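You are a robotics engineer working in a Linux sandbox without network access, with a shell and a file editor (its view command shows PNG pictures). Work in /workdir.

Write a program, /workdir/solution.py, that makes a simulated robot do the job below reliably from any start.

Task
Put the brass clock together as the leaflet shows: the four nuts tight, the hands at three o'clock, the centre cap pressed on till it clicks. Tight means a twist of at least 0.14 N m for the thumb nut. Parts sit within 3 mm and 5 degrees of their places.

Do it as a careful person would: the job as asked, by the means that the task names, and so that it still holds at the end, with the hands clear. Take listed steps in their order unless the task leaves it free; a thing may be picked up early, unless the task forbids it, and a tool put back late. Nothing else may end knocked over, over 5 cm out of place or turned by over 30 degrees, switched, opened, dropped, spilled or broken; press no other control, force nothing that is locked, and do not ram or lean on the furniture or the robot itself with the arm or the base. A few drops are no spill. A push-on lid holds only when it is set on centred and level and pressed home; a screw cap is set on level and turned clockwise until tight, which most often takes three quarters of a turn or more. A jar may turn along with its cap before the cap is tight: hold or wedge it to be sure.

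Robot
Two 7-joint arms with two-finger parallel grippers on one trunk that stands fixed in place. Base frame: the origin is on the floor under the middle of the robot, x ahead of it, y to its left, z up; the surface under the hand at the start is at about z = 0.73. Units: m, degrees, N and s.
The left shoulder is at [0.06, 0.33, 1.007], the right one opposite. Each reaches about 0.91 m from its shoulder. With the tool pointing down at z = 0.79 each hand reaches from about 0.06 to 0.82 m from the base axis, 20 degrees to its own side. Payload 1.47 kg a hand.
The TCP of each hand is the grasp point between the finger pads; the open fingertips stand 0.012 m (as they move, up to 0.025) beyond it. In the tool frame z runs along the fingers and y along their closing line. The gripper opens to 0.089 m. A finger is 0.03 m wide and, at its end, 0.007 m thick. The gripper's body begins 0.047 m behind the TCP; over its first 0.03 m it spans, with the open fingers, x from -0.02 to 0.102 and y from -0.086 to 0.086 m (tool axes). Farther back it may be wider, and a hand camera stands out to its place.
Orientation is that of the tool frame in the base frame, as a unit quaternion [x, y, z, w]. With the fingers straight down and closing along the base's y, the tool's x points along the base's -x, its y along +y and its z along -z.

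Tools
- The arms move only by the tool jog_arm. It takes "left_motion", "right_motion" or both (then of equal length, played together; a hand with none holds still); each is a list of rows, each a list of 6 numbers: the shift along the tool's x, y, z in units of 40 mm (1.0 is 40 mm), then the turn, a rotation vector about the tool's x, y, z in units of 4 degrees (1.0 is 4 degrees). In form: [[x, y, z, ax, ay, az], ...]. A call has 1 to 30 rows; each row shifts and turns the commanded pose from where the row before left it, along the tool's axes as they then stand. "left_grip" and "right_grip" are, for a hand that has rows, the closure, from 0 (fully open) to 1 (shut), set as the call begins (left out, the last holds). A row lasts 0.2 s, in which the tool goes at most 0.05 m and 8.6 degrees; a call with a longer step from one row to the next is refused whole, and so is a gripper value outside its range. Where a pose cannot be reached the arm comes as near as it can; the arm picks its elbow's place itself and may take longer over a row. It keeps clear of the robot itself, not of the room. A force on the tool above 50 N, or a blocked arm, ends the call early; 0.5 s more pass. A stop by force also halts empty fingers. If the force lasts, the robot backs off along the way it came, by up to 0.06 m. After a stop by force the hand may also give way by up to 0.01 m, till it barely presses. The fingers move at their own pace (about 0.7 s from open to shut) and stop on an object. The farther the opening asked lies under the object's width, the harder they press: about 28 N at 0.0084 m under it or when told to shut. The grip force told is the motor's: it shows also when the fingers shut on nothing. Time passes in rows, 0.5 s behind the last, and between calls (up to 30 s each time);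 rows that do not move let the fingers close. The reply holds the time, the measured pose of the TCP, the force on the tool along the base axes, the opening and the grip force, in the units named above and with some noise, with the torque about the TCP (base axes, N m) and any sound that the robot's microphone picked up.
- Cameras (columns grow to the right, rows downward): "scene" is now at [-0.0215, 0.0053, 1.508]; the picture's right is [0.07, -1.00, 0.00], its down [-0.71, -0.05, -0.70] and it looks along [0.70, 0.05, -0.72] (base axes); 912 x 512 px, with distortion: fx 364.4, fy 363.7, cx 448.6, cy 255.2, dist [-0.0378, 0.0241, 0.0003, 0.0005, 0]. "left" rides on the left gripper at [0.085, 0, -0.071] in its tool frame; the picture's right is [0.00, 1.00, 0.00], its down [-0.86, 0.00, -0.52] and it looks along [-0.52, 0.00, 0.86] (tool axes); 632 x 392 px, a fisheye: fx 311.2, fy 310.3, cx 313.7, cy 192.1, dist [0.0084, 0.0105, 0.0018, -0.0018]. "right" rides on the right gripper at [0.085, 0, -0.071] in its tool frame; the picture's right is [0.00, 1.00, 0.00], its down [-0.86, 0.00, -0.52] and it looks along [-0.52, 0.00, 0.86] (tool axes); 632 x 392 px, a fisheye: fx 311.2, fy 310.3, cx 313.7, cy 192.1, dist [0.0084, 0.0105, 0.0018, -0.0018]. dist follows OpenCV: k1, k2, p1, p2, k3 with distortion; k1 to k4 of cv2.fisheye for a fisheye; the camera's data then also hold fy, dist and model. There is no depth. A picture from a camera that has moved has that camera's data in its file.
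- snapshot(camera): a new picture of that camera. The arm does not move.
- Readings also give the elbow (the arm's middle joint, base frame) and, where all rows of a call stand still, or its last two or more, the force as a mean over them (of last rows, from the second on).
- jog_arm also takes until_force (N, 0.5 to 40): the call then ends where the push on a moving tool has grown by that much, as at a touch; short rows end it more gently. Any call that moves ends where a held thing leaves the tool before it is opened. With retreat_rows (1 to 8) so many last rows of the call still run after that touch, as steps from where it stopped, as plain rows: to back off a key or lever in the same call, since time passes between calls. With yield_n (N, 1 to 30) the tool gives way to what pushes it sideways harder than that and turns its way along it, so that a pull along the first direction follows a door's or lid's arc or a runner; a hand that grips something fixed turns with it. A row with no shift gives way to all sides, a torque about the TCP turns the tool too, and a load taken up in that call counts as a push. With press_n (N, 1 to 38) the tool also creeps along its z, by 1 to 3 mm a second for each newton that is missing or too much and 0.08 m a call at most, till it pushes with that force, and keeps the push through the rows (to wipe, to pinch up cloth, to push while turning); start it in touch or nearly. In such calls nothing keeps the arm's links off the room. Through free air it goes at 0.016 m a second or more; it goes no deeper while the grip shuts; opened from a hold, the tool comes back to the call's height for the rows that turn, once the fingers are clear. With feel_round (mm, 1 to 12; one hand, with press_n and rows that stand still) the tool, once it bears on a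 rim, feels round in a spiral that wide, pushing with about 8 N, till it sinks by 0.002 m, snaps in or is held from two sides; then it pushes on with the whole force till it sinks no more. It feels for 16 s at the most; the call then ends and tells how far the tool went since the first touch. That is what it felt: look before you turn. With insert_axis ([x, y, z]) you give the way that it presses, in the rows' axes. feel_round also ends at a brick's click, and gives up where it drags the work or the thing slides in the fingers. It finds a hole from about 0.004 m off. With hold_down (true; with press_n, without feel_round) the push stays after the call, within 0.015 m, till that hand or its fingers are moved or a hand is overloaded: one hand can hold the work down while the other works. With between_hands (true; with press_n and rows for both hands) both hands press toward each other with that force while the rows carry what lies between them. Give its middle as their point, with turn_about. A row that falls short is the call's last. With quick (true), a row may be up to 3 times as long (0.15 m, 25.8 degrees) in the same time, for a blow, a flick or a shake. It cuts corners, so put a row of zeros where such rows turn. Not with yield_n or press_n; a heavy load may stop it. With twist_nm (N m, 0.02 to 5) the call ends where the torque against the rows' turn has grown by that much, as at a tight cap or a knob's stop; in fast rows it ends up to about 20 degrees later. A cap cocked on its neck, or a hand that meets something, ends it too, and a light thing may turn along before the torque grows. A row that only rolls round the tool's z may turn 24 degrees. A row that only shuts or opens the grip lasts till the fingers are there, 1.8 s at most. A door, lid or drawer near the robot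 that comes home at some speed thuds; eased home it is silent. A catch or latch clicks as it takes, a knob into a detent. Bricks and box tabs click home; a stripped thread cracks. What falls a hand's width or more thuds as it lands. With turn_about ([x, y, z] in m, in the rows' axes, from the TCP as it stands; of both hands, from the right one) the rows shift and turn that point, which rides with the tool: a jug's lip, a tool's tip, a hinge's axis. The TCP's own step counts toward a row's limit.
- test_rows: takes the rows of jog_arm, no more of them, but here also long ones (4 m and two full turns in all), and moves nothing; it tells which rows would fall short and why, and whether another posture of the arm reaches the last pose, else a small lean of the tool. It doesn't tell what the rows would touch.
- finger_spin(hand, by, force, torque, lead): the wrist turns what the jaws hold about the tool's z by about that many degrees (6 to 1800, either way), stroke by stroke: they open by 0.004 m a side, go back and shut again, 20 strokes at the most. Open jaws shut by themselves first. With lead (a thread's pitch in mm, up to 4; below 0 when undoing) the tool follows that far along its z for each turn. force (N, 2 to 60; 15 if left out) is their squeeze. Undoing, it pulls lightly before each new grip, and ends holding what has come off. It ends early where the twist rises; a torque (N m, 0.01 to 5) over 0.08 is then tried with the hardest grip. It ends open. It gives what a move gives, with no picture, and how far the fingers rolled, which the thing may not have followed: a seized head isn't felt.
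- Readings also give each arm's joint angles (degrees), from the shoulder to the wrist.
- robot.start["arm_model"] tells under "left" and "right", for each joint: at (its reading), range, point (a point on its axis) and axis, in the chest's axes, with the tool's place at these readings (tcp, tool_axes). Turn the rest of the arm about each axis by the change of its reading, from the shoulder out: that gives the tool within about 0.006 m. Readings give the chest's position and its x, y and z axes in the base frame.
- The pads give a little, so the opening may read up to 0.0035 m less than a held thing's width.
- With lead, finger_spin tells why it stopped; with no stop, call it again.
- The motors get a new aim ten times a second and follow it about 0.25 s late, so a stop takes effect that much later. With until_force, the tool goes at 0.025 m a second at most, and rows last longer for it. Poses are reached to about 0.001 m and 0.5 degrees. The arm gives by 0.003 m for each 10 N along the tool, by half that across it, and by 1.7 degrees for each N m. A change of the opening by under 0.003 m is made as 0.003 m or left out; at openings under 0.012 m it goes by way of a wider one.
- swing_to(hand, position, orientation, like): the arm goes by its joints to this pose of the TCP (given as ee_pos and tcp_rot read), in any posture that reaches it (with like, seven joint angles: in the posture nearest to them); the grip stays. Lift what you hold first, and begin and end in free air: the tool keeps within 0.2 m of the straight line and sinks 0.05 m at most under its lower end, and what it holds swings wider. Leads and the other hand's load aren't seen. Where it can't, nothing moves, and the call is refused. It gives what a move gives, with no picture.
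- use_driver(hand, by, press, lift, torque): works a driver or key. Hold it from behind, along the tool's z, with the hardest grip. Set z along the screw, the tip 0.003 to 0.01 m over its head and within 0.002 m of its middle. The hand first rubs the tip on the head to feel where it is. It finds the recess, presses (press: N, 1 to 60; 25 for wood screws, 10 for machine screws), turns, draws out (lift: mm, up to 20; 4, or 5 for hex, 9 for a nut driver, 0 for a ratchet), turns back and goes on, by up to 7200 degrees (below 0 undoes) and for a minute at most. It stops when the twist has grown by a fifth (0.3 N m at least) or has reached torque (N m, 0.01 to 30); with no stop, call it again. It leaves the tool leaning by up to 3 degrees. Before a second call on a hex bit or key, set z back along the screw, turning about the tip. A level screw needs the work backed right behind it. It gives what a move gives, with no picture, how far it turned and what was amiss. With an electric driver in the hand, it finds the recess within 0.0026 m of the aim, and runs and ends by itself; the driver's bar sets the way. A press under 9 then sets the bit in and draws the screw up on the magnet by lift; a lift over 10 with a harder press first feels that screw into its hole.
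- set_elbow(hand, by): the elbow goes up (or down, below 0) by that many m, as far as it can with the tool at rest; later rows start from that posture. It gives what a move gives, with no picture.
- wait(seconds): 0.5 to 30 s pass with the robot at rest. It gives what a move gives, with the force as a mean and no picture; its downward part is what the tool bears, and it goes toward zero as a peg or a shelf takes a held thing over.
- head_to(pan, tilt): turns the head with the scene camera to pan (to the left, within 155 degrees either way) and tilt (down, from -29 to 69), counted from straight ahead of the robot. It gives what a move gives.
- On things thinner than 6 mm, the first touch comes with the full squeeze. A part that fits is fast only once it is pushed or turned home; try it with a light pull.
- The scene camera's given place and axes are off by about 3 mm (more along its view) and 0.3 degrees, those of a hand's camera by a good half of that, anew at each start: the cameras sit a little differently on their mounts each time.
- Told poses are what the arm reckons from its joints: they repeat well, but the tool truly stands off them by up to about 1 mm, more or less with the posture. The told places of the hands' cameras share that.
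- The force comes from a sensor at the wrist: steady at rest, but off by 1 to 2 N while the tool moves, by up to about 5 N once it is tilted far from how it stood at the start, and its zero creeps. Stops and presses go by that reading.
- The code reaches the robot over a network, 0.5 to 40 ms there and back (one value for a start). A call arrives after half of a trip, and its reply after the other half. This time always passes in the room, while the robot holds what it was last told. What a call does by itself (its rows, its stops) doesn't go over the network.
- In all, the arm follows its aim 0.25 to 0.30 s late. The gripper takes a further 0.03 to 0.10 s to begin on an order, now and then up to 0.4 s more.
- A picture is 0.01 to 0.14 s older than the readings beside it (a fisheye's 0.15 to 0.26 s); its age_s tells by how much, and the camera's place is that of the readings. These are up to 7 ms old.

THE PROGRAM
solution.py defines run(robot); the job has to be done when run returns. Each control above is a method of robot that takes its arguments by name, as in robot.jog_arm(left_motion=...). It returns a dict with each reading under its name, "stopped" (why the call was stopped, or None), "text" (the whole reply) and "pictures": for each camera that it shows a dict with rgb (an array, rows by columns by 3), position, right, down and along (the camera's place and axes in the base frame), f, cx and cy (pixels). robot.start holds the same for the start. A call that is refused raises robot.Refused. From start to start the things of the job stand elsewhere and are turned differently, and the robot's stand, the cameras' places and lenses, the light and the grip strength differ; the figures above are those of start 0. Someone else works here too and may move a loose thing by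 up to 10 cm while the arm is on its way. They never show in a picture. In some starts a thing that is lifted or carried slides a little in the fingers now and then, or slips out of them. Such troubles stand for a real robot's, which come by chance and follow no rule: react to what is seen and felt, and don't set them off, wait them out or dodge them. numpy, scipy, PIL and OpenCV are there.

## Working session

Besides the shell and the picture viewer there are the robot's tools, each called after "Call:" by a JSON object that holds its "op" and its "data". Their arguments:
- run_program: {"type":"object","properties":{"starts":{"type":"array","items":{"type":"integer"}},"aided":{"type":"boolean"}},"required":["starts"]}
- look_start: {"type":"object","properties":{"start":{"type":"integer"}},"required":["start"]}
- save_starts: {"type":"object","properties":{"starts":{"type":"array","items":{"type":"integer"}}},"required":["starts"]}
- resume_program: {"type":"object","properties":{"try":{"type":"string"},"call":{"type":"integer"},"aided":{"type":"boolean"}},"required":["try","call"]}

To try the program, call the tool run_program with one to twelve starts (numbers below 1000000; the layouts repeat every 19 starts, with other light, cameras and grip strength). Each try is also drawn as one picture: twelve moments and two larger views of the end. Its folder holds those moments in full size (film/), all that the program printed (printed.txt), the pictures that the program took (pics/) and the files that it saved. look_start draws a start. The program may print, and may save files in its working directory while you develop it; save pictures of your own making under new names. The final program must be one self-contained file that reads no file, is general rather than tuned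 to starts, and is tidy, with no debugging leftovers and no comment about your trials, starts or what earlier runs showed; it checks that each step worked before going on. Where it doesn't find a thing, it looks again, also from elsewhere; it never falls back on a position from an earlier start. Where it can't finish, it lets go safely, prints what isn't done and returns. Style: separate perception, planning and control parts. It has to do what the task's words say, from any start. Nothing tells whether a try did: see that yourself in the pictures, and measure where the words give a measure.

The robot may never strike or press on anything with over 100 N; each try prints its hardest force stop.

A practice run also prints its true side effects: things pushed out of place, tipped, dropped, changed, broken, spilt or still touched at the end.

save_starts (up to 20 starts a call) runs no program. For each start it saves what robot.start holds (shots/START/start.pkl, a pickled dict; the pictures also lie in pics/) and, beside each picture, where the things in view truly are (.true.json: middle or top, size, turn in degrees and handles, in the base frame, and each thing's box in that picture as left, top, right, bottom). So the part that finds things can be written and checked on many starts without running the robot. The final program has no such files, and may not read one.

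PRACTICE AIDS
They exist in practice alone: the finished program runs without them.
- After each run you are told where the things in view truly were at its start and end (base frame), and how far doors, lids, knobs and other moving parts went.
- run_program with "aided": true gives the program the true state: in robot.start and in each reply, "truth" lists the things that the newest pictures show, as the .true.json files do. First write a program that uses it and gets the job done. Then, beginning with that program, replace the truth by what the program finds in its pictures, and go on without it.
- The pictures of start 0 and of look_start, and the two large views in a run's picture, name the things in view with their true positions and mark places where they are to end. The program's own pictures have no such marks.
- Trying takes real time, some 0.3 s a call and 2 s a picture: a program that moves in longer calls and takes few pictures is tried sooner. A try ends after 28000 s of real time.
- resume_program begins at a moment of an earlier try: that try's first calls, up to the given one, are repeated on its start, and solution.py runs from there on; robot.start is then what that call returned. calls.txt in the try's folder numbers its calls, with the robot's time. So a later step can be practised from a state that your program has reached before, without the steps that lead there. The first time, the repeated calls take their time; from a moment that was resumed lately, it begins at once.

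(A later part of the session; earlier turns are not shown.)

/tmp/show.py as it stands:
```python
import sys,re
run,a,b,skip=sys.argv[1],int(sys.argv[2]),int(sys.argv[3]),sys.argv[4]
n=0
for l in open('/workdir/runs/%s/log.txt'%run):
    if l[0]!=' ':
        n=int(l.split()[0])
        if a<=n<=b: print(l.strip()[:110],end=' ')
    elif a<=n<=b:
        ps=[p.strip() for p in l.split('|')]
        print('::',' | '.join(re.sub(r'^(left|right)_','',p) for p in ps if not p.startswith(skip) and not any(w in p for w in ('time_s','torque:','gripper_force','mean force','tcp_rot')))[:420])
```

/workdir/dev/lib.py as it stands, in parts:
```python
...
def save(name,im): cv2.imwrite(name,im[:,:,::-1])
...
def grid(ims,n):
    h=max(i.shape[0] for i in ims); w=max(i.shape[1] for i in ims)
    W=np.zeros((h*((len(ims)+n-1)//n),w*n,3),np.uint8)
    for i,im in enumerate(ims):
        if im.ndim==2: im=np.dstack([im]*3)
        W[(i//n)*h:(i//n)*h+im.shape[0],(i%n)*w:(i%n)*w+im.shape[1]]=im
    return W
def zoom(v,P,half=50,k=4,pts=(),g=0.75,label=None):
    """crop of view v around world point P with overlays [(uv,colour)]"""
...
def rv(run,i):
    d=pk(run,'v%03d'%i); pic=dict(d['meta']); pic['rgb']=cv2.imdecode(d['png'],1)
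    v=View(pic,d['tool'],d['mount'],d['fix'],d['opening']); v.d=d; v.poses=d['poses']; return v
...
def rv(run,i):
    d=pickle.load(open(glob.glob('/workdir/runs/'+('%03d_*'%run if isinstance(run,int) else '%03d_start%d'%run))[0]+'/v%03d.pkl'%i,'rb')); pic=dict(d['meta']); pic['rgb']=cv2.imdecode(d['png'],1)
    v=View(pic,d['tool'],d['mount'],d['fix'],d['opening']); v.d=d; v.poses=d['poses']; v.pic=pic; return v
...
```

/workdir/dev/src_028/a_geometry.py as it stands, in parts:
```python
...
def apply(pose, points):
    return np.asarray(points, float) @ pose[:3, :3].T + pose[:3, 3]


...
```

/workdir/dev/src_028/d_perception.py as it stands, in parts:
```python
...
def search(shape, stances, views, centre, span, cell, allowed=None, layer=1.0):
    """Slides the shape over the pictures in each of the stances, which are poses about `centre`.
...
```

```bash
cd /workdir && awk '/done put on the pillar 4/{f=1} f' runs/028_start109/notes.txt | cut -c1-260
```

```text
c398 v70 == done put on the pillar 4 t=641
c403 v71   clock (607.59 20.12 745.91 yaw 2.52) s0.60 n315 [0.87 -0.69 -0.09]
c403 v71   turn anchor 0.83 161 (0.24 -0.20 0.06 yaw -0.15)
c403 v71 == done set the anchor straight t=650
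c408 v72 take front plate right yaw 40 lean 25 (814.06 -131.49 748.46 yaw -2.87) s0.98 n557 [-1.23 -2.70 0.46]
c416 v73   gripped w 10.8 off [0.67 -0.62 0.32] F [0.70 0.20 1.50] (813.33 -130.79 748.07 yaw -2.81) s0.85 n326 moved [-0.72 0.71 0.07]
c416 v73   in hand [-25.56 -0.29 15.50] plan [-24.90 0.00 15.82]
c421 v74   hold 0.81 unmoved 0.81 ref 0.85 326 [0.04 0.03 0.15] [0.04 -0.14 0.02]
c421 v74   clock (607.31 20.27 745.89 yaw 2.25) s0.62 n167 [-0.29 0.14 -0.11]
c425 v75   hold 0.81 unmoved 0.80 ref 0.85 327 [0.03 0.02 0.11] [-0.10 -0.10 0.03]
c425 v75   clock (606.71 20.70 746.12 yaw 2.09) s0.64 n100 [-0.60 0.44 0.12]
c429 v75   sink 3.00 [-0.38 0.12 2.92] F [-0.60 0.30 0.00]
c430 v75   sink 8.00 [0.22 0.62 1.02] F [0.10 0.50 1.00]
c435 v76   clock (606.89 21.16 746.67 yaw 2.22) s0.69 n625 [0.18 0.45 0.67]
c435 v76   seated 0.82 425 (0.11 0.46 2.95 yaw -0.02)
c435 v76 == done put on the front plate t=701
c438 v77 take nut 1 right yaw 26 lean -0 (603.64 -136.50 743.97 yaw -4.30) s0.90 n73 [1.37 -3.48 -0.03]
c446 v78   gripped w 22.0 off [0.40 -0.35 -0.30] F [0.40 0.60 0.40] (603.50 -135.91 743.99 yaw -4.30) s0.94 n70 moved [-0.15 0.59 -0.01]
c446 v78   in hand [-0.32 -0.29 21.52] plan [0.00 0.00 21.20]
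c446 v78 park (620.00 -80.00 730.00 yaw 40.70)
c451 v78   set down [-0.22 -0.78 -0.02] [0.30 0.90 0.60] lean 0 (620.00 -80.00 730.00 yaw 40.70)
c459 v79 take nut 1 left yaw -79 lean 0 (620.23 -81.41 730.04 yaw 40.70) s0.85 n74 [0.23 -1.41 0.04]
c467 v80   gripped w 22.0 off [-0.30 0.02 -0.07] F [-0.60 0.10 0.90] (619.97 -81.11 730.08 yaw 40.70) s0.93 n70 moved [-0.25 0.30 0.08]
c467 v80   in hand [-0.13 0.12 21.19] plan [-0.00 0.00 21.20]
c468 v80 SETBACK what the left hand held has slipped out
c469 v80 LOST nut 1 (620.05 -81.48 758.51 yaw 40.65)
c478 v82 take nut 1 left yaw -79 lean -0 (619.08 -81.33 730.07 yaw 40.70) s0.85 n74 [-1.14 0.08 0.07]
c486 v83   gripped w 22.0 off [0.29 0.06 -0.01] F [-0.40 0.30 0.60] (619.20 -82.00 730.10 yaw 40.70) s0.96 n71 moved [0.12 -0.67 0.10]
c486 v83   in hand [0.47 0.10 21.12] plan [-0.00 0.00 21.20]
c491 v84   hold 0.86 unmoved 0.85 ref 0.96 73 [-0.12 0.04 -0.00] [0.10 0.31 -0.00]
c491 v84   clock (607.23 20.73 747.38 yaw 2.19) s0.53 n748 [0.34 -0.43 1.38]
c495 v85   hold 0.89 unmoved 0.83 ref 0.96 73 [-0.15 0.04 -0.02] [0.18 0.64 0.00]
c495 v85   clock (607.34 20.41 746.49 yaw 2.45) s0.47 n615 [0.12 -0.32 0.49]
c499 v85   sink 3.00 [-0.24 0.46 5.78] F [-0.40 0.10 0.90]
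c502 v85   thread  True [-0.12 0.68 -0.90] [-1.90 1.30 -0.70] 143.50
c505 v85   spin 3.00 [-0.20 0.30 0.10] 163.60 33.50 ['head pan, tilt: [2.5, 46.1]', 'fingers rolled: 920.0', 'strokes: 6']
c506 v85   spin 1.20 [-0.10 0.00 0.40] 42.60 32.80 ['fingers rolled: 822.0', 'strokes: 7', 'stopped: the twist at the wrist rose to the torque asked for']
c513 v86   clock (606.91 21.25 746.83 yaw 2.94) s0.55 n642 [-0.44 0.84 0.83]
c513 v86   seated 0.95 74 (-0.10 -0.08 -0.53 yaw -0.00)
c513 v86 == done screw on nut 1 t=938
c518 v87 take nut 2 right yaw 26 lean -0 (600.12 -181.13 743.98 yaw -4.30) s0.82 n73 [1.22 -3.23 -0.02]
c526 v88   gripped w 22.0 off [0.35 -1.07 0.77] F [-0.20 1.00 0.50] (599.72 -179.59 743.97 yaw -4.30) s0.91 n69 moved [-0.40 1.53 -0.03]
c526 v88   in hand [-0.08 -0.42 20.46] plan [0.00 0.00 21.20]
c527 v88 SETBACK what the right hand held has slipped out
c529 v88 LOST nut 2 (600.38 -179.91 774.54 yaw -4.20 tilt 0.1)
c537 v90 take nut 2 right yaw 41 lean -0 (600.04 -180.10 744.02 yaw -4.30) s0.89 n74 [-0.08 1.03 0.02]
c545 v91   gripped w 21.2 off [-0.31 0.06 -0.67] F [0.10 0.80 0.10] (599.37 -180.37 744.02 yaw -4.30) s0.91 n65 moved [-0.66 -0.28 0.02]
c545 v91   in hand [-0.37 -0.30 21.84] plan [-0.00 0.00 21.20]
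c550 v92   hold 0.94 unmoved 0.94 ref 0.91 65 [-0.07 0.00 -0.02] [-0.01 0.47 0.00]
c550 v92   clock (606.71 21.77 747.07 yaw 2.88) s0.63 n728 [-0.20 0.52 1.07]
c554 v93   hold 0.92 unmoved 0.92 ref 0.91 65 [-0.12 -0.01 -0.11] [-0.07 0.65 0.00]
c554 v93   clock (607.08 22.09 746.18 yaw 2.83) s0.45 n587 [0.37 0.32 0.18]
c558 v93   sink 3.00 [-0.33 -0.19 7.96] F [-0.10 0.50 -0.10]
c559 v93   sink 8.00 [-0.33 -0.19 7.56] F [0.10 0.80 -0.10]
c562 v93   thread  True [-0.22 -0.34 -3.20] [0.10 -0.70 -2.30] 143.40
c565 v93   spin 2.30 [0.30 1.10 0.20] 143.20 32.40 ['head pan, tilt: [2.5, 46.1]', 'fingers rolled: 1080.0', 'strokes: 7']
c566 v93   spin 1.60 [0.00 0.80 0.20] 60.30 32.40 ['fingers rolled: 662.0', 'strokes: 6', 'stopped: the twist at the wrist rose to the torque asked for']
c573 v94   clock (607.15 21.95 746.83 yaw 2.93) s0.59 n561 [0.07 -0.14 0.83]
c573 v94   seated 0.96 74 (0.26 -0.25 0.28 yaw -0.00)
c573 v94 == done screw on nut 2 t=1142
c576 v95 take nut 3 right yaw 11 lean -0 (597.11 -226.10 743.98 yaw -4.30) s0.88 n74 [1.58 -3.34 -0.02]
c584 v96   gripped w 21.2 off [-0.08 -0.09 -0.19] F [0.10 0.40 0.40] (597.07 -225.87 743.98 yaw -4.30) s0.97 n65 moved [-0.04 0.24 -0.02]
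c584 v96   in hand [0.10 -0.29 21.41] plan [0.00 0.00 21.20]
c589 v97   hold 0.92 unmoved 0.94 ref 0.97 65 [-0.10 0.03 -0.11] [0.09 0.79 0.00]
c589 v97   clock (607.16 21.01 746.60 yaw 3.19) s0.68 n567 [0.01 -0.94 0.60]
c593 v98   hold 0.89 unmoved 0.89 ref 0.97 65 [-0.07 0.02 -0.07] [0.05 0.80 0.00]
c593 v98   clock (607.20 21.21 746.15 yaw 3.44) s0.57 n634 [0.04 0.20 0.15]
c597 v98   sink 3.00 [-0.54 0.09 6.09] F [-0.70 0.20 0.30]
c600 v98   thread  True [-0.27 -0.85 -0.10] [-0.60 0.20 -1.70] 142.20
c603 v98   spin 3.40 [-0.20 0.80 0.20] 51.60 33.50 ['fingers rolled: 672.0', 'strokes: 6', 'stopped: the twist at the wrist rose to the torque asked for']
c610 v99   clock (606.39 19.79 746.31 yaw 4.16) s0.64 n617 [-0.81 -1.41 0.31]
c610 v99   seated 0.82 74 (-0.23 0.54 2.66 yaw 0.00)
c610 v99 == done screw on nut 3 t=1249
c613 v100 take nut 4 right yaw 11 lean -0 (593.61 -270.93 743.99 yaw -4.30) s0.86 n74 [1.46 -3.29 -0.01]
c621 v101   gripped w 21.2 off [0.02 0.01 0.29] F [0.30 1.00 0.50] (593.42 -270.67 743.95 yaw -4.30) s0.94 n65 moved [-0.19 0.25 -0.05]
c621 v101   in hand [-0.18 -0.27 20.96] plan [0.00 0.00 21.20]
c623 v101 SETBACK what the right hand held has slipped out
c625 v101 LOST nut 4 (594.08 -270.81 840.74 yaw -4.18 tilt 0.2)
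c632 v103 take nut 4 right yaw 11 lean -0 (594.68 -270.90 743.97 yaw -4.30) s0.89 n73 [1.07 0.03 -0.03]
c640 v104   gripped w 21.2 off [0.06 -0.30 -0.04] F [0.10 0.70 0.10] (594.71 -270.28 743.97 yaw -4.30) s0.89 n65 moved [0.03 0.62 -0.03]
c640 v104   in hand [0.02 -0.28 21.28] plan [0.00 0.00 21.20]
c645 v105   hold 0.83 unmoved 0.83 ref 0.89 65 [-0.03 -0.00 0.07] [0.00 0.20 0.00]
c645 v105   clock (606.20 20.23 746.10 yaw 3.62) s0.74 n204 [-0.20 0.43 0.10]
c649 v106   hold 0.86 unmoved 0.91 ref 0.89 65 [-0.07 -0.02 0.06] [0.00 0.90 0.00]
c649 v106   clock (606.27 20.46 746.82 yaw 3.51) s0.56 n411 [0.07 0.23 0.82]
c653 v106   sink 3.00 [0.16 -0.58 5.72] F [-0.10 0.60 0.60]
c656 v106   thread  True [0.08 -0.54 -0.40] [-0.40 0.80 0.00] 144.10
c659 v106   spin 3.50 [0.30 1.00 0.60] 46.40 32.80 ['fingers rolled: 656.0', 'strokes: 6', 'stopped: the twist at the wrist rose to the torque asked for']
c666 v107   clock (605.73 20.47 746.56 yaw 3.39) s0.67 n396 [-0.54 0.02 0.56]
c666 v107   seated 0.78 74 (0.13 -0.55 2.98 yaw 0.00)
c666 v107 == done screw on nut 4 t=1378
c669 v108 take dial right yaw 18 lean -0 (767.78 -305.63 730.14 yaw -12.47) s0.94 n370 [-1.51 -3.04 0.14]
c677 v109   gripped w 21.6 off [0.16 -0.53 -0.22] F [0.20 0.90 0.40] (767.32 -305.15 730.30 yaw -12.79) s0.87 n298 moved [-0.46 0.48 0.30]
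c677 v109   in hand [-0.52 43.10 20.72] plan [-0.00 43.20 20.72]
c682 v110   hold 0.85 unmoved 0.86 ref 0.87 298 [-0.08 0.13 0.04] [-0.22 -0.14 0.10]
c682 v110   clock (605.95 20.52 746.52 yaw 3.84) s0.66 n480 [0.22 0.05 0.52]
c686 v111   hold 0.87 unmoved 0.84 ref 0.87 298 [0.05 0.14 0.16] [-0.23 -0.12 0.12]
c686 v111   clock (605.80 20.15 746.38 yaw 3.96) s0.58 n350 [-0.15 -0.37 0.38]
c690 v111   sink 3.00 [-0.28 0.05 2.47] F [0.40 1.20 0.60]
c691 v111   sink 8.00 [-0.28 0.15 2.47] F [0.10 1.00 0.50]
c696 v112   clock (605.84 20.15 746.98 yaw 4.24) s0.68 n689 [0.04 0.00 0.98]
c696 v112   seated 0.86 330 (0.09 0.38 2.09 yaw 0.08)
c696 v112 == done put on the dial t=1422
c701 v113 take hour wheel left yaw -2 lean -0 (723.73 236.77 744.06 yaw 13.13) s0.89 n109 [-0.39 -4.17 0.06]
c709 v114   gripped w 12.0 off [0.07 0.82 -0.24] F [-0.20 0.80 1.10] (723.79 235.85 743.99 yaw 13.13) s0.79 n39 moved [0.07 -0.92 -0.01]
c709 v114   in hand [0.02 0.05 20.84] plan [0.00 -0.00 20.60]
c714 v115   hold 0.82 unmoved 0.87 ref 0.79 39 [0.02 -0.01 0.07] [0.02 -0.59 0.00]
c714 v115   clock (606.61 20.09 747.05 yaw 4.16) s0.72 n681 [0.77 -0.06 1.05]
c718 v116   hold 0.79 unmoved 0.74 ref 0.79 39 [-0.03 -0.00 0.13] [0.03 -0.22 0.00]
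c718 v116   clock (606.47 20.15 746.97 yaw 4.22) s0.72 n622 [-0.13 0.06 0.97]
c722 v116   sink 3.00 [0.32 0.21 1.46] F [-0.30 0.40 0.90]
c727 v117   clock (606.17 19.91 746.99 yaw 4.27) s0.70 n622 [-0.31 -0.24 0.99]
c727 v117   seated 0.67 109 (-0.07 -0.25 1.54 yaw -0.00)
c727 v117 == done put on the hour wheel t=1469
c732 v118 take hour hand right yaw -4 lean -0 (612.54 -321.38 743.97 yaw -4.26) s0.93 n83 [0.60 -3.61 -0.03]
c740 v119   gripped w 14.0 off [0.03 -0.37 0.37] F [0.10 0.90 0.50] (612.77 -320.61 743.92 yaw -5.07) s0.86 n79 moved [0.23 0.76 -0.08]
c740 v119   in hand [0.20 -0.44 21.90] plan [0.00 0.00 22.20]
c745 v120   hold 0.95 unmoved 0.96 ref 0.86 77 [-0.04 -0.09 0.01] [0.01 -2.09 0.16]
c745 v120   clock (606.14 21.28 746.97 yaw 3.62) s0.69 n601 [-0.03 1.37 0.97]
c749 v121   hold 0.97 unmoved 0.94 ref 0.86 77 [-0.03 -0.08 0.02] [-0.03 -2.14 0.30]
c749 v121   clock (606.41 21.54 746.63 yaw 3.73) s0.54 n571 [0.28 0.26 0.63]
c753 v121   sink 3.00 [-0.20 0.05 16.99] F [0.10 0.80 0.60]
c754 v121   sink 8.00 [-0.20 0.15 16.99] F [0.00 0.80 0.50]
c756 v122   hold 0.87 unmoved 0.81 ref 0.86 77 [-0.06 -0.12 0.01] [-0.04 -2.36 0.23]
c758 v122   FEEL [0.56 -1.26 2.30] [-0.90 1.00 0.10]
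c759 v122   sink 3.00 [0.56 -1.26 1.80] F [0.10 1.10 0.30]
c760 v122   sink 8.00 [0.46 -1.26 1.80] F [0.10 1.00 0.10]
c765 v123   clock (606.43 21.82 746.75 yaw 3.51) s0.54 n630 [0.02 0.27 0.75]
c765 v123   seated 0.75 83 (0.05 -0.17 -0.83 yaw 0.60)
c765 v123 == done put on the hour hand t=1527
c768 v124 take minute hand right yaw -4 lean -0 (609.70 -362.31 744.00 yaw -4.26) s0.91 n109 [0.83 -3.66 -0.00]
c776 v125   gripped w 14.0 off [-0.11 -0.08 0.04] F [0.50 1.10 0.90] (609.85 -361.86 743.98 yaw -4.91) s0.82 n104 moved [0.15 0.44 -0.02]
c776 v125   in hand [0.29 -0.40 22.18] plan [0.00 0.00 22.20]
c781 v126   hold 0.66 unmoved 0.66 ref 0.82 104 [-0.03 0.01 0.37] [0.02 -0.10 -0.08]
c781 v126   clock (605.81 20.84 747.09 yaw 3.92) s0.70 n547 [-0.62 -0.98 1.09]
c785 v127   hold 0.87 unmoved 0.85 ref 0.82 105 [-0.04 0.03 0.17] [-0.03 -2.77 -0.12]
c785 v127   clock (606.01 20.78 746.90 yaw 3.79) s0.59 n548 [0.20 -0.06 0.90]
c789 v127   sink 3.00 [0.30 -0.08 1.62] F [0.40 1.10 0.90]
c790 v127   sink 8.00 [0.30 -0.08 1.62] F [0.50 1.10 1.00]
c795 v128   clock (605.65 20.93 747.21 yaw 3.83) s0.63 n580 [-0.35 0.16 1.21]
c795 v128   seated 0.70 109 (-0.01 -0.12 1.26 yaw 0.13)
c795 v128 == done put on the minute hand t=1573
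c798 v129   clock (605.73 20.91 747.14 yaw 3.68) s0.66 n589 [0.07 -0.02 1.14]
c798 v129   turn hour hand 0.84 43 (0.25 -0.00 0.01 yaw 0.30)
c798 v129   turn minute hand 0.77 109 (-0.04 0.15 0.10 yaw -0.41)
c798 v129 == done set the hands to three o'clock t=1578
c803 v130 take cap left yaw -0 lean 0 (569.95 150.57 729.99 yaw 15.00) s0.71 n49 [-0.05 0.57 -0.01]
c811 v131   gripped w 14.8 off [0.43 0.27 0.46] F [-0.60 0.70 0.80] (570.74 150.40 730.00 yaw 15.00) s0.67 n33 moved [0.79 -0.18 -0.00]
c811 v131   in hand [0.29 -0.07 20.94] plan [0.00 -0.00 21.40]
c816 v132   hold 0.70 unmoved 0.67 ref 0.67 33 [-0.01 -0.10 0.11] [-0.04 0.07 -0.00]
c816 v132   clock (606.26 20.46 747.09 yaw 3.78) s0.67 n557 [0.54 -0.45 1.09]
c820 v133   hold 0.70 unmoved 0.67 ref 0.67 33 [0.06 -0.05 -0.03] [-0.01 0.15 -0.00]
c820 v133   clock (606.44 20.56 746.87 yaw 3.68) s0.60 n516 [0.17 0.10 0.87]
c824 v133   sink 3.00 [0.32 -0.43 2.06] F [0.00 0.20 1.10]
c825 v133   sink 8.00 [0.72 -0.63 2.06] F [-0.40 0.60 1.50]
c830 v134   clock (606.34 20.73 746.94 yaw 3.77) s0.63 n519 [-0.09 0.17 0.94]
c830 v134   seated 0.38 50 (-0.14 -0.51 0.04 yaw -0.00)
c835 v135   clock (605.90 20.59 747.11 yaw 4.07) s0.66 n526 [-0.45 -0.15 1.11]
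c840 v135   cap top True [0.00 -0.29 2.70]
c841 v135     push 15 [0.75 0.01 -0.40] [-4.60 -2.60 14.80] None
c843 v135   SOUND heard: snap
c843 v135     push 25 [1.45 0.41 -1.20] [-6.70 -4.40 24.70] None
c844 v135   SOUND heard: pop
c845 v135 == done press the cap on t=1653
c848 v136   clock (605.93 21.02 747.14 yaw 3.68) s0.63 n558 [0.03 0.43 1.14]
c848 v136   turn hour hand 0.93 43 (0.39 -0.12 0.03 yaw 0.06)
c848 v136   turn minute hand 0.85 68 (-0.02 0.09 0.03 yaw -0.62)
c848 v136 == done check the hands t=1658
c852 v136 END []
```

View /workdir/runs/028_start109/film.png

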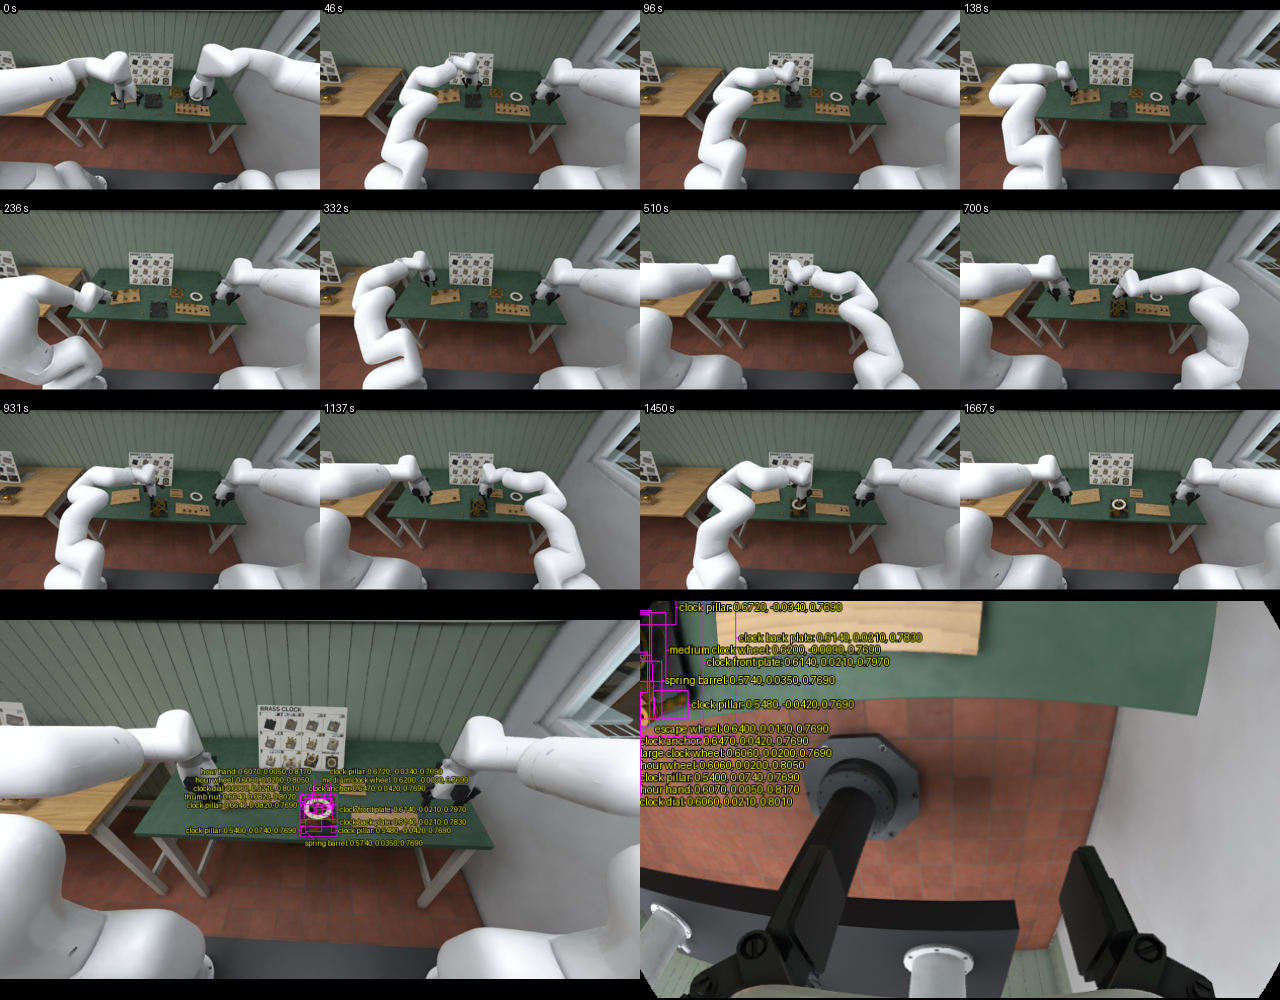

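```bash
cd /workdir && cat > /tmp/s1.py <<'EOF'
import re,glob,collections,numpy as np
rows=collections.defaultdict(list)
for f in sorted(glob.glob('runs/02[028]_*/notes.txt')+glob.glob('runs/021_*/notes.txt')):
    L=open(f).read().split('\n'); last=None; sinks=[]; spin=None
    for l in L:
        m=re.search(r'seated (\S+) (\d+) \((\S+) (\S+) (\S+) yaw',l)
        if m: last=(float(m[5]),float(m[1]))
        m=re.search(r'sink \S+ \[\S+ \S+ (\S+)\]',l)
        if m: sinks.append(float(m[1]))
        m=re.search(r'spin (\S+) ',l)
        if m: spin=float(m[1])
        m=re.search(r'== done (put on the|screw on) (\D+)',l)
        if m and last:
            rows[m[2].replace(' t=','').strip()].append((f[5:-10],last[0],last[1],spin if 'nut' in m[2] else sinks[-1] if sinks else np.nan)); last=None; sinks=[]
for k,v in rows.items():
    a=np.array([r[1:] for r in v]); print(k,len(v),'seen',np.percentile(a[:,0],[0,10,50,90,100]).round(1),'felt',np.nanpercentile(a[:,2],[0,10,50,90,100]).round(1),'sup',a[:,1].min())
    print('    ',[r for r in v if abs(r[1])>1.3 or r[3]>2.0])
EOF
python /tmp/s1.py; grep -h "pop" runs/0*/notes.txt | head; python /tmp/show.py 028_start109 426 434 left | cut -c1-400;  python /tmp/show.py 028_start109 838 846 right | cut -c1-400
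```

```text
c844 v135   SOUND heard: pop
426 jog_arm {'right_motion': 2} :: ee_pos: [0.6191, 0.0313, 0.8718] | force: [0.0, 0.6, -1.4] | grip_width: 0.0108 | joint angles: [17.8, 30.1, 15.6, 102.9, -2.6, 23.8, -13.1]
427 jog_arm {'right_motion': 2} :: ee_pos: [0.619, 0.0329, 0.8676] | force: [0.0, 0.8, -1.5] | grip_width: 0.0108 | joint angles: [18.1, 30.7, 15.4, 102.8, -2.8, 23.3, -12.9]
428 jog_arm {'right_motion': 2} :: ee_pos: [0.6183, 0.0314, 0.8653] | force: [0.0, 0.7, -1.5] | grip_width: 0.0108 | joint angles: [18.0, 30.7, 15.5, 103.2, -2.8, 22.9, -13.0]
429 jog_arm {'until_force': 3.0, 'right_motion': 30} :: ee_pos: [0.6184, 0.0324, 0.8212] | force: [-0.6, 0.3, 0.0] | grip_width: 0.0108 | joint angles: [19.1, 35.5, 14.2, 103.6, -3.9, 17.8, -12.6] | stopped in row 30 (right hand): the force on the tool changed by as much as was asked; the commanded pose now lies on the row's line, as far along as the tool got
430 jog_arm {'until_force': 8.0, 'right_motion': 9} :: ee_pos: [0.619, 0.0329, 0.8193] | force: [0.1, 0.5, 1.0] | grip_width: 0.0108 | joint angles: [19.0, 35.8, 14.2, 103.5, -4.0, 17.5, -12.7] | stopped in row 9 (right hand): the force on the tool changed by as much as was asked; the commanded pose now lies on the row's line, as far along as the tool got
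431 jog_arm {'right_motion': 1, 'right_grip': 0.7907761529808774} :: ee_pos: [0.6181, 0.0326, 0.8193] | force: [-0.1, 0.5, 0.5] | grip_width: 0.0185 | joint angles: [19.1, 35.7, 14.2, 103.8, -4.0, 17.3, -12.6]
432 jog_arm {'right_motion': 4} :: ee_pos: [0.6182, 0.0328, 0.8383] | force: [-0.2, 0.6, 0.3] | grip_width: 0.0185 | joint angles: [18.6, 33.6, 14.8, 103.6, -3.6, 19.5, -12.7]
433 jog_arm {'right_motion': 4} :: ee_pos: [0.6184, 0.0327, 0.8812] | force: [-0.1, 0.6, 0.5] | grip_width: 0.0185 | joint angles: [17.7, 29.3, 15.9, 102.5, -2.6, 24.9, -12.9]
434 wait {'seconds': 0.5} :: ee_pos: [0.6184, 0.0327, 0.881] | force: [-0.2, 0.6, 0.5] | grip_width: 0.0185 | joint angles: [17.7, 29.3, 15.9, 102.5, -2.6, 24.9, -12.9]
838 jog_arm {'right_motion': 2} :: ee_pos: [0.5005, 0.3597, 0.96] | force: [-0.3, 0.5, 0.9] | grip_width: 0.0208 | joint angles: [-5.6, -4.7, 1.6, 123.4, 0.5, 61.4, -4.5]
839 jog_arm {'right_motion': 2} :: ee_pos: [0.5005, 0.3597, 0.96] | force: [-0.3, 0.5, 0.9] | grip_width: 0.0208 | joint angles: [-5.6, -4.7, 1.6, 123.4, 0.5, 61.4, -4.5]
840 jog_arm {'until_force': 3.0, 'right_motion': 15} :: ee_pos: [0.5005, 0.3597, 0.96] | force: [-0.3, 0.5, 0.9] | grip_width: 0.0208 | joint angles: [-5.6, -4.7, 1.6, 123.4, 0.5, 61.4, -4.5] | stopped in row 9 (right hand): the force on the tool changed by as much as was asked; the commanded pose now lies on the row's line, as far along as the tool got
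841 jog_arm {'press_n': 15, 'right_motion': 14} :: ee_pos: [0.5001, 0.3596, 0.9603] | force: [-0.4, 0.5, 0.9] | grip_width: 0.0208 | joint angles: [-5.6, -4.7, 1.6, 123.4, 0.5, 61.4, -4.5]
842 jog_arm {'right_motion': 3} :: ee_pos: [0.5005, 0.3597, 0.96] | force: [-0.8, 0.2, 0.9] | grip_width: 0.0208 | joint angles: [-5.6, -4.7, 1.6, 123.4, 0.5, 61.4, -4.5]
843 jog_arm {'press_n': 25, 'right_motion': 14} :: ee_pos: [0.4999, 0.3596, 0.9604] | force: [-0.7, 0.5, 1.0] | grip_width: 0.0208 | joint angles: [-5.6, -4.7, 1.6, 123.4, 0.5, 61.4, -4.5] | heard: snap
844 jog_arm {'right_motion': 5} :: ee_pos: [0.5004, 0.3597, 0.9601] | force: [-0.3, 0.5, 0.9] | grip_width: 0.0208 | joint angles: [-5.6, -4.7, 1.6, 123.4, 0.5, 61.4, -4.5] | heard: pop
845 jog_arm {'right_motion': 4} :: ee_pos: [0.5005, 0.3597, 0.96] | force: [-0.4, 0.4, 0.7] | grip_width: 0.0208 | joint angles: [-5.6, -4.7, 1.6, 123.4, 0.5, 61.4, -4.5]
846 jog_arm {'right_motion': 16, 'right_grip': 0.0} :: ee_pos: [0.5004, 0.3597, 0.96] | force: [-0.5, 0.5, 1.0] | grip_width: 0.0208 | joint angles: [-5.6, -4.7, 1.6, 123.4, 0.5, 61.4, -4.5]Traceback (most recent call last):
  File "/tmp/s1.py", line 11, in <module>
    if m: spin=float(m[1])
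               ~~~~~^^^^^^
ValueError: could not convert string to float: '[0.42'
```

```bash
cd /workdir && cat > /tmp/v1.py <<'EOF'
exec(open('/workdir/dev/lib.py').read())
ims=[]
for i in (76,99,107,136):
    v=rv((28,109),i); c=v.poses['back plate']
    ims.append(zoom(v,apply(c,[-10,0,50]),150,2,label=str(i)))
save('/tmp/a.png',grid(ims,2))
EOF
python /tmp/v1.py
```

```text
(no output)
```

View /tmp/a.png

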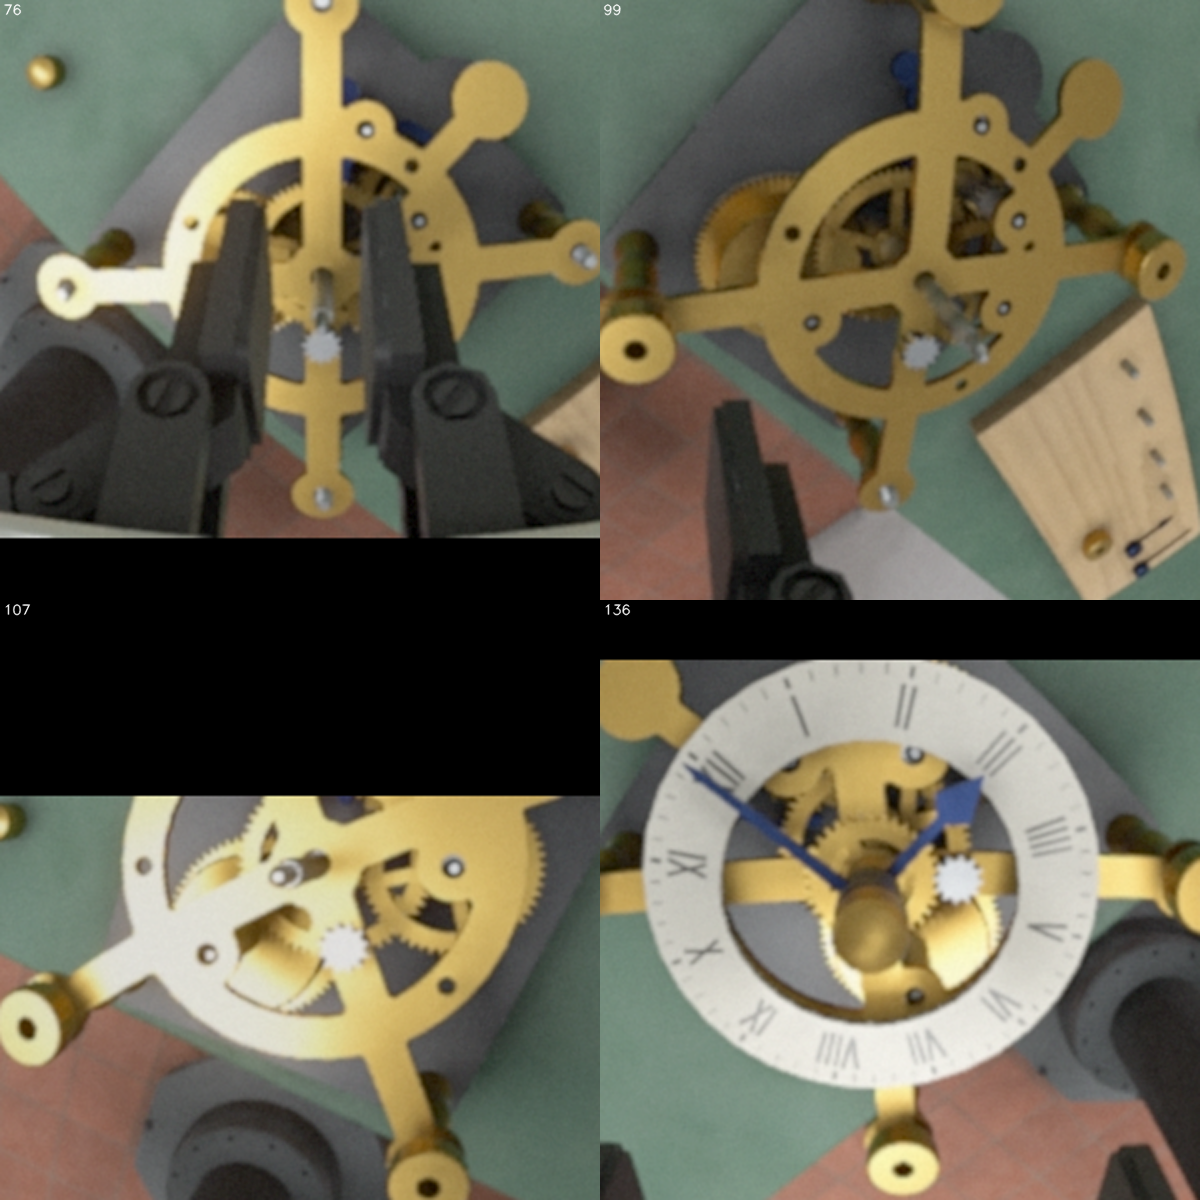

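```bash
cd /workdir && sed -i "s/r'spin (\\\\S+) '/r'spin (-?[0-9.]+) '/" /tmp/s1.py && python /tmp/s1.py | cut -c1-900; for f in runs/028_start*/notes.txt runs/022_*/notes.txt; do echo $f $(awk '/take front plate/{f=1} /done put on the front plate/{f=0} f' $f | grep -E "sink|FEEL|seated" | sed -E 's/c[0-9]+ v[0-9]+ +//; s/ F \[.*//'| tr '\n' '|'); done | cut -c6-330
```

```text
anchor 27 seen [-0.4 -0.3  0.2  0.6  0.8] felt [-0.5 -0.3 -0.   0.2  0.4] sup 0.71
     []
escape wheel 27 seen [-0.4 -0.1  0.4  0.9  1.4] felt [-3.7 -0.4 -0.   0.4  1.3] sup 0.67
     [('028_start106', 1.38, 0.82, -0.92)]
barrel 27 seen [-0.   0.4  1.2  1.6  1.7] felt [-0.4 -0.4 -0.   0.1  0.8] sup 0.81
     [('021_start14', 1.35, 0.9, -0.01), ('022_start18', 1.42, 0.88, -0.4), ('022_start23', 1.71, 0.9, -0.04), ('022_start25', 1.56, 0.86, -0.1), ('028_start100', 1.47, 0.9, -0.1), ('028_start103', 1.6, 0.83, -0.06), ('028_start108', 1.33, 0.85, -0.29), ('028_start109', 1.47, 0.86, 0.07), ('028_start111', 1.68, 0.84, -0.44)]
large wheel 26 seen [0.2 0.4 1.1 1.5 1.8] felt [-0.7 -0.3 -0.1  0.2  0.3] sup 0.7
     [('021_start14', 1.46, 0.78, -0.24), ('022_start23', 1.75, 0.75, 0.24), ('022_start25', 1.42, 0.76, -0.11), ('028_start100', 1.33, 0.77, -0.32), ('028_start102', 1.52, 0.75, 0.01), ('028_start105', 1.31, 0.79, -0.29), ('028_start106', 1.33, 0.74, -0.19), ('028_start109', 1.45, 0.74, -0.11)]
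medium wheel 25 seen [0.1 0.4 0.9 1.4 1.8] felt [-0.3 -0.2  0.   0.2  0.5] sup 0.76
     [('021_start14', 1.5, 0.88, 0.05), ('022_start18', 1.32, 0.91, -0.25), ('022_start21', 1.44, 0.82, -0.05), ('028_start103', 1.79, 0.83, 0.1)]
pillar 100 seen [-1.5 -0.7  0.2  0.7  1.6] felt [-2.3 -0.7 -0.1  0.1  0.8] sup 0.8
     [('021_start13', -1.41, 0.92, -0.05), ('022_start13', 1.58, 0.99, 0.05), ('028_start100', -1.49, 0.99, -0.07), ('028_start105', -1.39, 0.84, -1.2), ('028_start106', -1.35, 0.88, -0.5), ('028_start109', 1.57, 0.99, 0.27), ('028_start111', 1.47, 0.93, -0.23)]
front plate 25 seen [-0.1  0.2  0.4  0.9  3. ] felt [-1.1 -0.6  0.   1.1  1.4] sup 0.82
     [('028_start109', 2.95, 0.82, 1.02), ('028_start111', 2.92, 0.84, 1.35)]
028_start100/notes.txt sink 3.00 [0.62 0.17 0.16]|seated 0.88 418 (0.04 0.11 0.78 yaw -0.02)|
028_start101/notes.txt sink 3.00 [0.05 0.74 2.88]|sink 8.00 [0.05 0.84 -0.02]|seated 0.88 422 (0.06 0.09 0.94 yaw 0.03)|
028_start102/notes.txt sink 3.00 [0.54 0.32 -0.14]|seated 0.87 421 (-0.01 0.09 0.46 yaw -0.02)|
028_start103/notes.txt sink 3.00 [0.20 0.45 1.28]|seated 0.87 423 (-0.03 0.14 0.34 yaw -0.03)|
028_start104/notes.txt sink 3.00 [0.27 0.50 3.15]|sink 8.00 [0.37 0.50 3.15]|FEEL [-0.94 -0.64 -0.69] [-1.00 0.30 -2.40]|sink 3.00 [-0.84 -0.64 -0.59]|seated 0.84 429 (0.00 0.11 -0.14 yaw -0.01)|
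028_start105/notes.txt sink 3.00 [0.70 0.01 31.38]|sink 8.00 [0.90 0.21 3.08]|FEEL [1.14 -0.52 -0.60] [-0.30 -0.50 -2.90]|sink 3.00 [1.14 -0.52 -0.60]|seated 0.85 427 (0.10 0.12 0.70 yaw 0.02)|
028_start106/notes.txt sink 3.00 [0.79 0.19 3.24]|sink 8.00 [0.39 -0.01 -0.06]|seated 0.89 398 (0.00 -0.01 0.20 yaw 0.02)|
028_start107/notes.txt sink 3.00 [0.21 0.37 3.03]|sink 8.00 [0.41 0.37 2.03]|FEEL [0.12 -0.79 -1.14] [1.90 6.30 -0.10]|sink 3.00 [0.12 -0.79 -1.14]|seated 0.86 415 (-0.01 -0.07 0.57 yaw 0.03)|
028_start108/notes.txt sink 3.00 [-0.05 0.21 0.01]|seated 0.89 395 (-0.01 0.02 0.43 yaw -0.01)|
028_start109/notes.txt sink 3.00 [-0.38 0.12 2.92]|sink 8.00 [0.22 0.62 1.02]|seated 0.82 425 (0.11 0.46 2.95 yaw -0.02)|
028_start110/notes.txt sink 3.00 [-0.03 -0.30 0.07]|seated 0.89 395 (0.02 -0.06 0.13 yaw -0.00)|
028_start111/notes.txt sink 3.00 [0.73 0.12 3.05]|sink 8.00 [0.63 0.52 1.35]|seated 0.84 423 (0.12 0.10 2.92 yaw 0.12)|
022_start13/notes.txt sink 3.00 [0.46 -0.33 35.30]|sink 8.00 [0.06 0.37 0.00]|seated 0.87 383 (0.02 -0.02 0.44 yaw 0.01)|
022_start15/notes.txt
022_start16/notes.txt
022_start17/notes.txt sink 3.00 [0.78 0.66 35.57]|sink 8.00 [0.88 -0.04 2.97]|FEEL [2.81 -4.77 -0.52] [0.20 -0.90 -0.80]|sink 3.00 [2.51 -4.87 -0.52]|seated 0.85 425 (0.04 0.05 0.30 yaw -0.00)|
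022_start18/notes.txt sink 3.00 [0.30 -0.04 3.38]|sink 8.00 [0.30 0.16 3.38]|FEEL [-0.47 0.99 -0.48] [-0.40 0.50 -1.40]|sink 3.00 [0.13 1.09 -0.48]|seated 0.84 421 (0.05 0.06 0.41 yaw -0.00)|
022_start20/notes.txt sink 3.00 [0.23 0.36 1.21]|seated 0.86 398 (0.01 0.06 0.73 yaw 0.01)|
022_start21/notes.txt sink 3.00 [0.12 0.42 0.15]|seated 0.89 421 (-0.01 0.03 0.44 yaw -0.00)|
022_start22/notes.txt sink 3.00 [-0.28 0.10 0.20]|seated 0.89 417 (0.01 0.08 0.60 yaw -0.00)|
022_start23/notes.txt sink 3.00 [-0.12 0.64 2.66]|sink 8.00 [0.18 0.54 -0.24]|seated 0.86 419 (0.02 0.10 0.53 yaw -0.04)|
022_start24/notes.txt sink 3.00 [0.43 0.45 0.21]|seated 0.87 418 (0.03 0.02 0.15 yaw 0.00)|
022_start25/notes.txt sink 3.00 [0.36 0.55 0.03]|seated 0.87 413 (-0.00 0.12 0.49 yaw -0.02)|
022_start26/notes.txt sink 3.00 [0.31 -0.16 0.02]|seated 0.86 420 (0.01 -0.06 0.38 yaw 0.04)|AttributeError: 'float' object has no attribute 'rint'

The above exception was the direct cause of the following exception:

Traceback (most recent call last):
  File "/tmp/s1.py", line 16, in <module>
    a=np.array([r[1:] for r in v]); print(k,len(v),'seen',np.percentile(a[:,0],[0,10,50,90,100]).round(1),'felt',np.nanpercentile(a[:,2],[0,10,50,90,100]).round(1),'sup',a[:,1].min())
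                                                          ~~~~~~~~~~~~~~~~~~~~~~~~~~~~~~~~~~~~~~~~~~~~^^^
TypeError: loop of ufunc does not support argument 0 of type float which has no callable rint method
```

```bash
cd /workdir && sed -i "s/a=np.array(\[r\[1:\] for r in v\])/a=np.array([r[1:] for r in v],float)/; s/or r\[3\]>2.0/or (r[3] or 0)>2.0/" /tmp/s1.py && python /tmp/s1.py | tail -12 | cut -c1-1200; awk '/done put on the front plate/{f=1} /done screw on nut 4/{f=0} f' runs/028_start111/notes.txt | grep -E "sink|thread|spin|seated|clock \(" | cut -c1-200; for f in runs/028_start*/notes.txt; do echo $f $(grep -E "spin" $f | grep torque | awk '{print $4}') / $(grep "cap top" $f | awk '{print $NF}') / $(grep -E "  push" $f | awk '{print $4":"$7}'); done
```

```text
front plate 25 seen [-0.1  0.2  0.4  0.9  3. ] felt [-1.1 -0.6  0.   1.1  1.4] sup 0.82
     [('028_start109', 2.95, 0.82, 1.02), ('028_start111', 2.92, 0.84, 1.35)]
nut 100 seen [-1.3 -0.7  0.   0.6  3. ] felt [-4.5 -2.   0.1  3.1  3.7] sup 0.74
     [('022_start13', 0.28, 0.96, 3.3), ('022_start13', 0.06, 0.97, 2.6), ('022_start18', 0.34, 0.93, 3.6), ('022_start20', 0.4, 0.95, 3.2), ('022_start20', 0.05, 0.95, 3.0), ('022_start22', -1.33, 0.86, -1.9), ('022_start24', 0.25, 0.97, 3.5), ('022_start24', -0.36, 0.9, 3.6), ('022_start25', 0.16, 0.95, 3.0), ('022_start25', -0.4, 0.88, 3.4), ('022_start26', 0.38, 0.95, 3.7), ('028_start104', 0.18, 0.93, 3.0), ('028_start107', 0.13, 0.97, 2.3), ('028_start109', 2.66, 0.82, 3.4), ('028_start109', 2.98, 0.78, 3.5), ('028_start111', 0.37, 0.95, 2.1)]
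dial 24 seen [-0.4 -0.2  0.1  0.4  2.1] felt [-0.4 -0.1  0.1  0.4  2.5] sup 0.68
     [('028_start109', 2.09, 0.86, 2.47)]
hour wheel 24 seen [-2.1 -1.6 -0.6  0.1  1.5] felt [-1.5 -0.3 -0.1  0.2  1.5] sup 0.67
     [('022_start21', -2.05, 0.83, -0.11), ('022_start24', -1.34, 0.85, 0.14), ('028_start105', -1.47, 0.78, -0.19), ('028_start107', -2.13, 0.79, -0.19), ('028_start109', 1.54, 0.67, 1.46), ('028_start110', -1.63, 0.83, -0.06)]
hour hand 24 seen [-2.4 -1.6 -0.8  0.1  0.6] felt [-0.7 -0.5 -0.2  0.   1.8] sup 0.59
     [('022_start17', -1.95, 0.76, -0.36), ('022_start18', -1.55, 0.78, -0.36), ('022_start23', -2.35, 0.78, -0.15), ('028_start102', -1.68, 0.72, 0.01), ('028_start103', -1.4, 0.73, -0.21), ('028_start104', -1.42, 0.75, -0.14)]
minute hand 24 seen [-1.2 -0.9 -0.6  0.1  1.3] felt [-2.6 -1.2  0.7  3.5  3.6] sup 0.52
     [('022_start18', -0.68, 0.76, 3.6), ('022_start20', -0.65, 0.76, 3.0), ('022_start24', -0.57, 0.61, 3.6), ('028_start109', 1.26, 0.7, 3.5)]
c401 v67   clock (608.69 20.29 747.19 yaw -2.25) s0.62 n692 [-0.23 1.07 1.19]
c405 v68   clock (608.89 20.43 746.23 yaw -2.39) s0.51 n527 [0.21 0.14 0.23]
c409 v68   sink 3.00 [-0.53 0.26 5.65] F [-0.90 -0.70 0.60]
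c412 v68   thread  True [-0.72 1.33 -0.30] [-2.30 1.10 0.70] 143.30
c415 v68   spin 3.10 [-0.30 -1.50 0.10] 145.40 32.50 ['head pan, tilt: [21.0, 40.2]', 'fingers rolled: 1080.0', 'strokes: 7']
c416 v68   spin 2.10 [-0.30 -1.30 0.30] -15.70 32.50 ['fingers rolled: 768.0', 'strokes: 7', 'stopped: the twist at the wrist rose to the torque asked for']
c423 v69   clock (608.68 20.79 746.20 yaw -1.72) s0.70 n592 [-0.21 0.36 0.20]
c423 v69   seated 0.95 73 (0.23 0.11 0.37 yaw -0.00)
c441 v72   clock (608.05 19.56 745.61 yaw -1.53) s0.73 n730 [-0.63 -1.23 -0.39]
c445 v73   clock (608.28 19.70 745.39 yaw -1.51) s0.70 n593 [0.23 0.13 -0.61]
c449 v73   sink 3.00 [0.18 0.55 5.74] F [0.10 -0.20 -0.50]
c452 v73   thread  True [-0.81 -0.62 -0.20] [-2.40 -1.40 -1.80] 143.70
c455 v73   spin 0.90 [-0.70 -0.20 0.00] 163.30 32.80 ['head pan, tilt: [21.0, 40.2]', 'fingers rolled: 920.0', 'strokes: 6']
c456 v73   spin -2.20 [-0.40 -0.10 -0.50] 6.20 33.70 ['fingers rolled: 953.0', 'strokes: 8', 'stopped: the twist at the wrist rose to the torque asked for']
c463 v74   clock (608.13 18.89 745.64 yaw -2.09) s0.68 n609 [-0.15 -0.81 -0.36]
c463 v74   seated 0.91 74 (-0.13 0.33 -0.48 yaw -0.00)
c479 v77   clock (608.38 19.09 745.98 yaw -1.87) s0.73 n671 [0.25 0.20 -0.02]
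c483 v78   clock (608.42 19.42 746.00 yaw -1.92) s0.69 n665 [0.04 0.33 0.00]
c487 v78   sink 3.00 [-0.12 0.70 5.74] F [0.00 0.10 0.10]
c490 v78   thread  True [-0.21 0.15 -0.70] [0.30 -0.30 -4.50] 141.60
c493 v78   spin 2.60 [-0.10 -0.20 -0.20] 141.30 32.50 ['head pan, tilt: [21.0, 40.2]', 'fingers rolled: 1080.0', 'strokes: 7']
c494 v78   spin 0.80 [0.40 -0.30 -0.30] -9.60 32.50 ['fingers rolled: 768.0', 'strokes: 7', 'stopped: the twist at the wrist rose to the torque asked for']
c501 v79   clock (607.80 19.50 746.08 yaw -1.69) s0.70 n652 [-0.62 0.09 0.08]
c501 v79   seated 0.95 74 (0.06 0.27 0.02 yaw -0.00)
c517 v82   clock (607.46 19.35 745.92 yaw -1.60) s0.83 n223 [-0.34 -0.15 -0.08]
c521 v83   clock (607.55 19.34 745.81 yaw -1.58) s0.70 n413 [0.09 -0.01 -0.19]
c525 v83   sink 3.00 [0.16 0.35 5.53] F [0.00 0.50 -0.20]
c528 v83   thread  True [0.08 0.08 0.10] [0.20 0.10 -0.70] 144.10
c531 v83   spin 2.90 [0.30 -0.40 -0.70] 140.90 33.70 ['head pan, tilt: [21.0, 40.2]', 'fingers rolled: 1080.0', 'strokes: 7']
c532 v83   spin 1.40 [0.70 -0.50 -0.60] -2.30 32.50 ['fingers rolled: 788.0', 'strokes: 7', 'stopped: the twist at the wrist rose to the torque asked for']
c539 v84   clock (607.13 18.13 745.82 yaw -1.03) s0.74 n393 [-0.42 -1.21 -0.18]
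c539 v84   seated 0.91 74 (-0.05 0.42 -0.30 yaw -0.00)
runs/028_start100/notes.txt 1.50 -2.20 -2.00 0.60 / 2.20] / 15:-1.20]
runs/028_start101/notes.txt 0.60 0.70 0.60 1.20 / 2.50] / 15:-1.60]
runs/028_start102/notes.txt -0.30 -0.30 1.30 0.90 / 1.60] / 15:-0.50] 25:-1.50]
runs/028_start103/notes.txt 1.10 -2.30 -2.80 -2.60 / 4.30] / 15:-1.60]
runs/028_start104/notes.txt 3.00 -1.10 -0.20 0.70 / 2.60] / 15:-1.20]
runs/028_start105/notes.txt 1.00 0.80 -0.40 0.90 / 2.40] / 15:-0.20] 25:-0.70]
runs/028_start106/notes.txt 1.60 -1.00 -0.80 -1.20 / 2.60] / 15:-0.50] 25:-1.20]
runs/028_start107/notes.txt 2.30 -1.50 -0.90 -0.80 / 2.80] / 15:-0.60] 25:-1.10]
runs/028_start108/notes.txt -2.10 -0.60 -1.60 -0.60 / 2.60] / 15:-0.90] 25:-1.60]
runs/028_start109/notes.txt 1.20 1.60 3.40 3.50 / 2.70] / 15:-0.40] 25:-1.20]
runs/028_start110/notes.txt 1.90 1.80 1.70 1.90 / 1.80] / 15:-1.20]
runs/028_start111/notes.txt 2.10 -2.20 0.80 1.40 / 2.80] / 15:-0.70] 25:-1.50]
```

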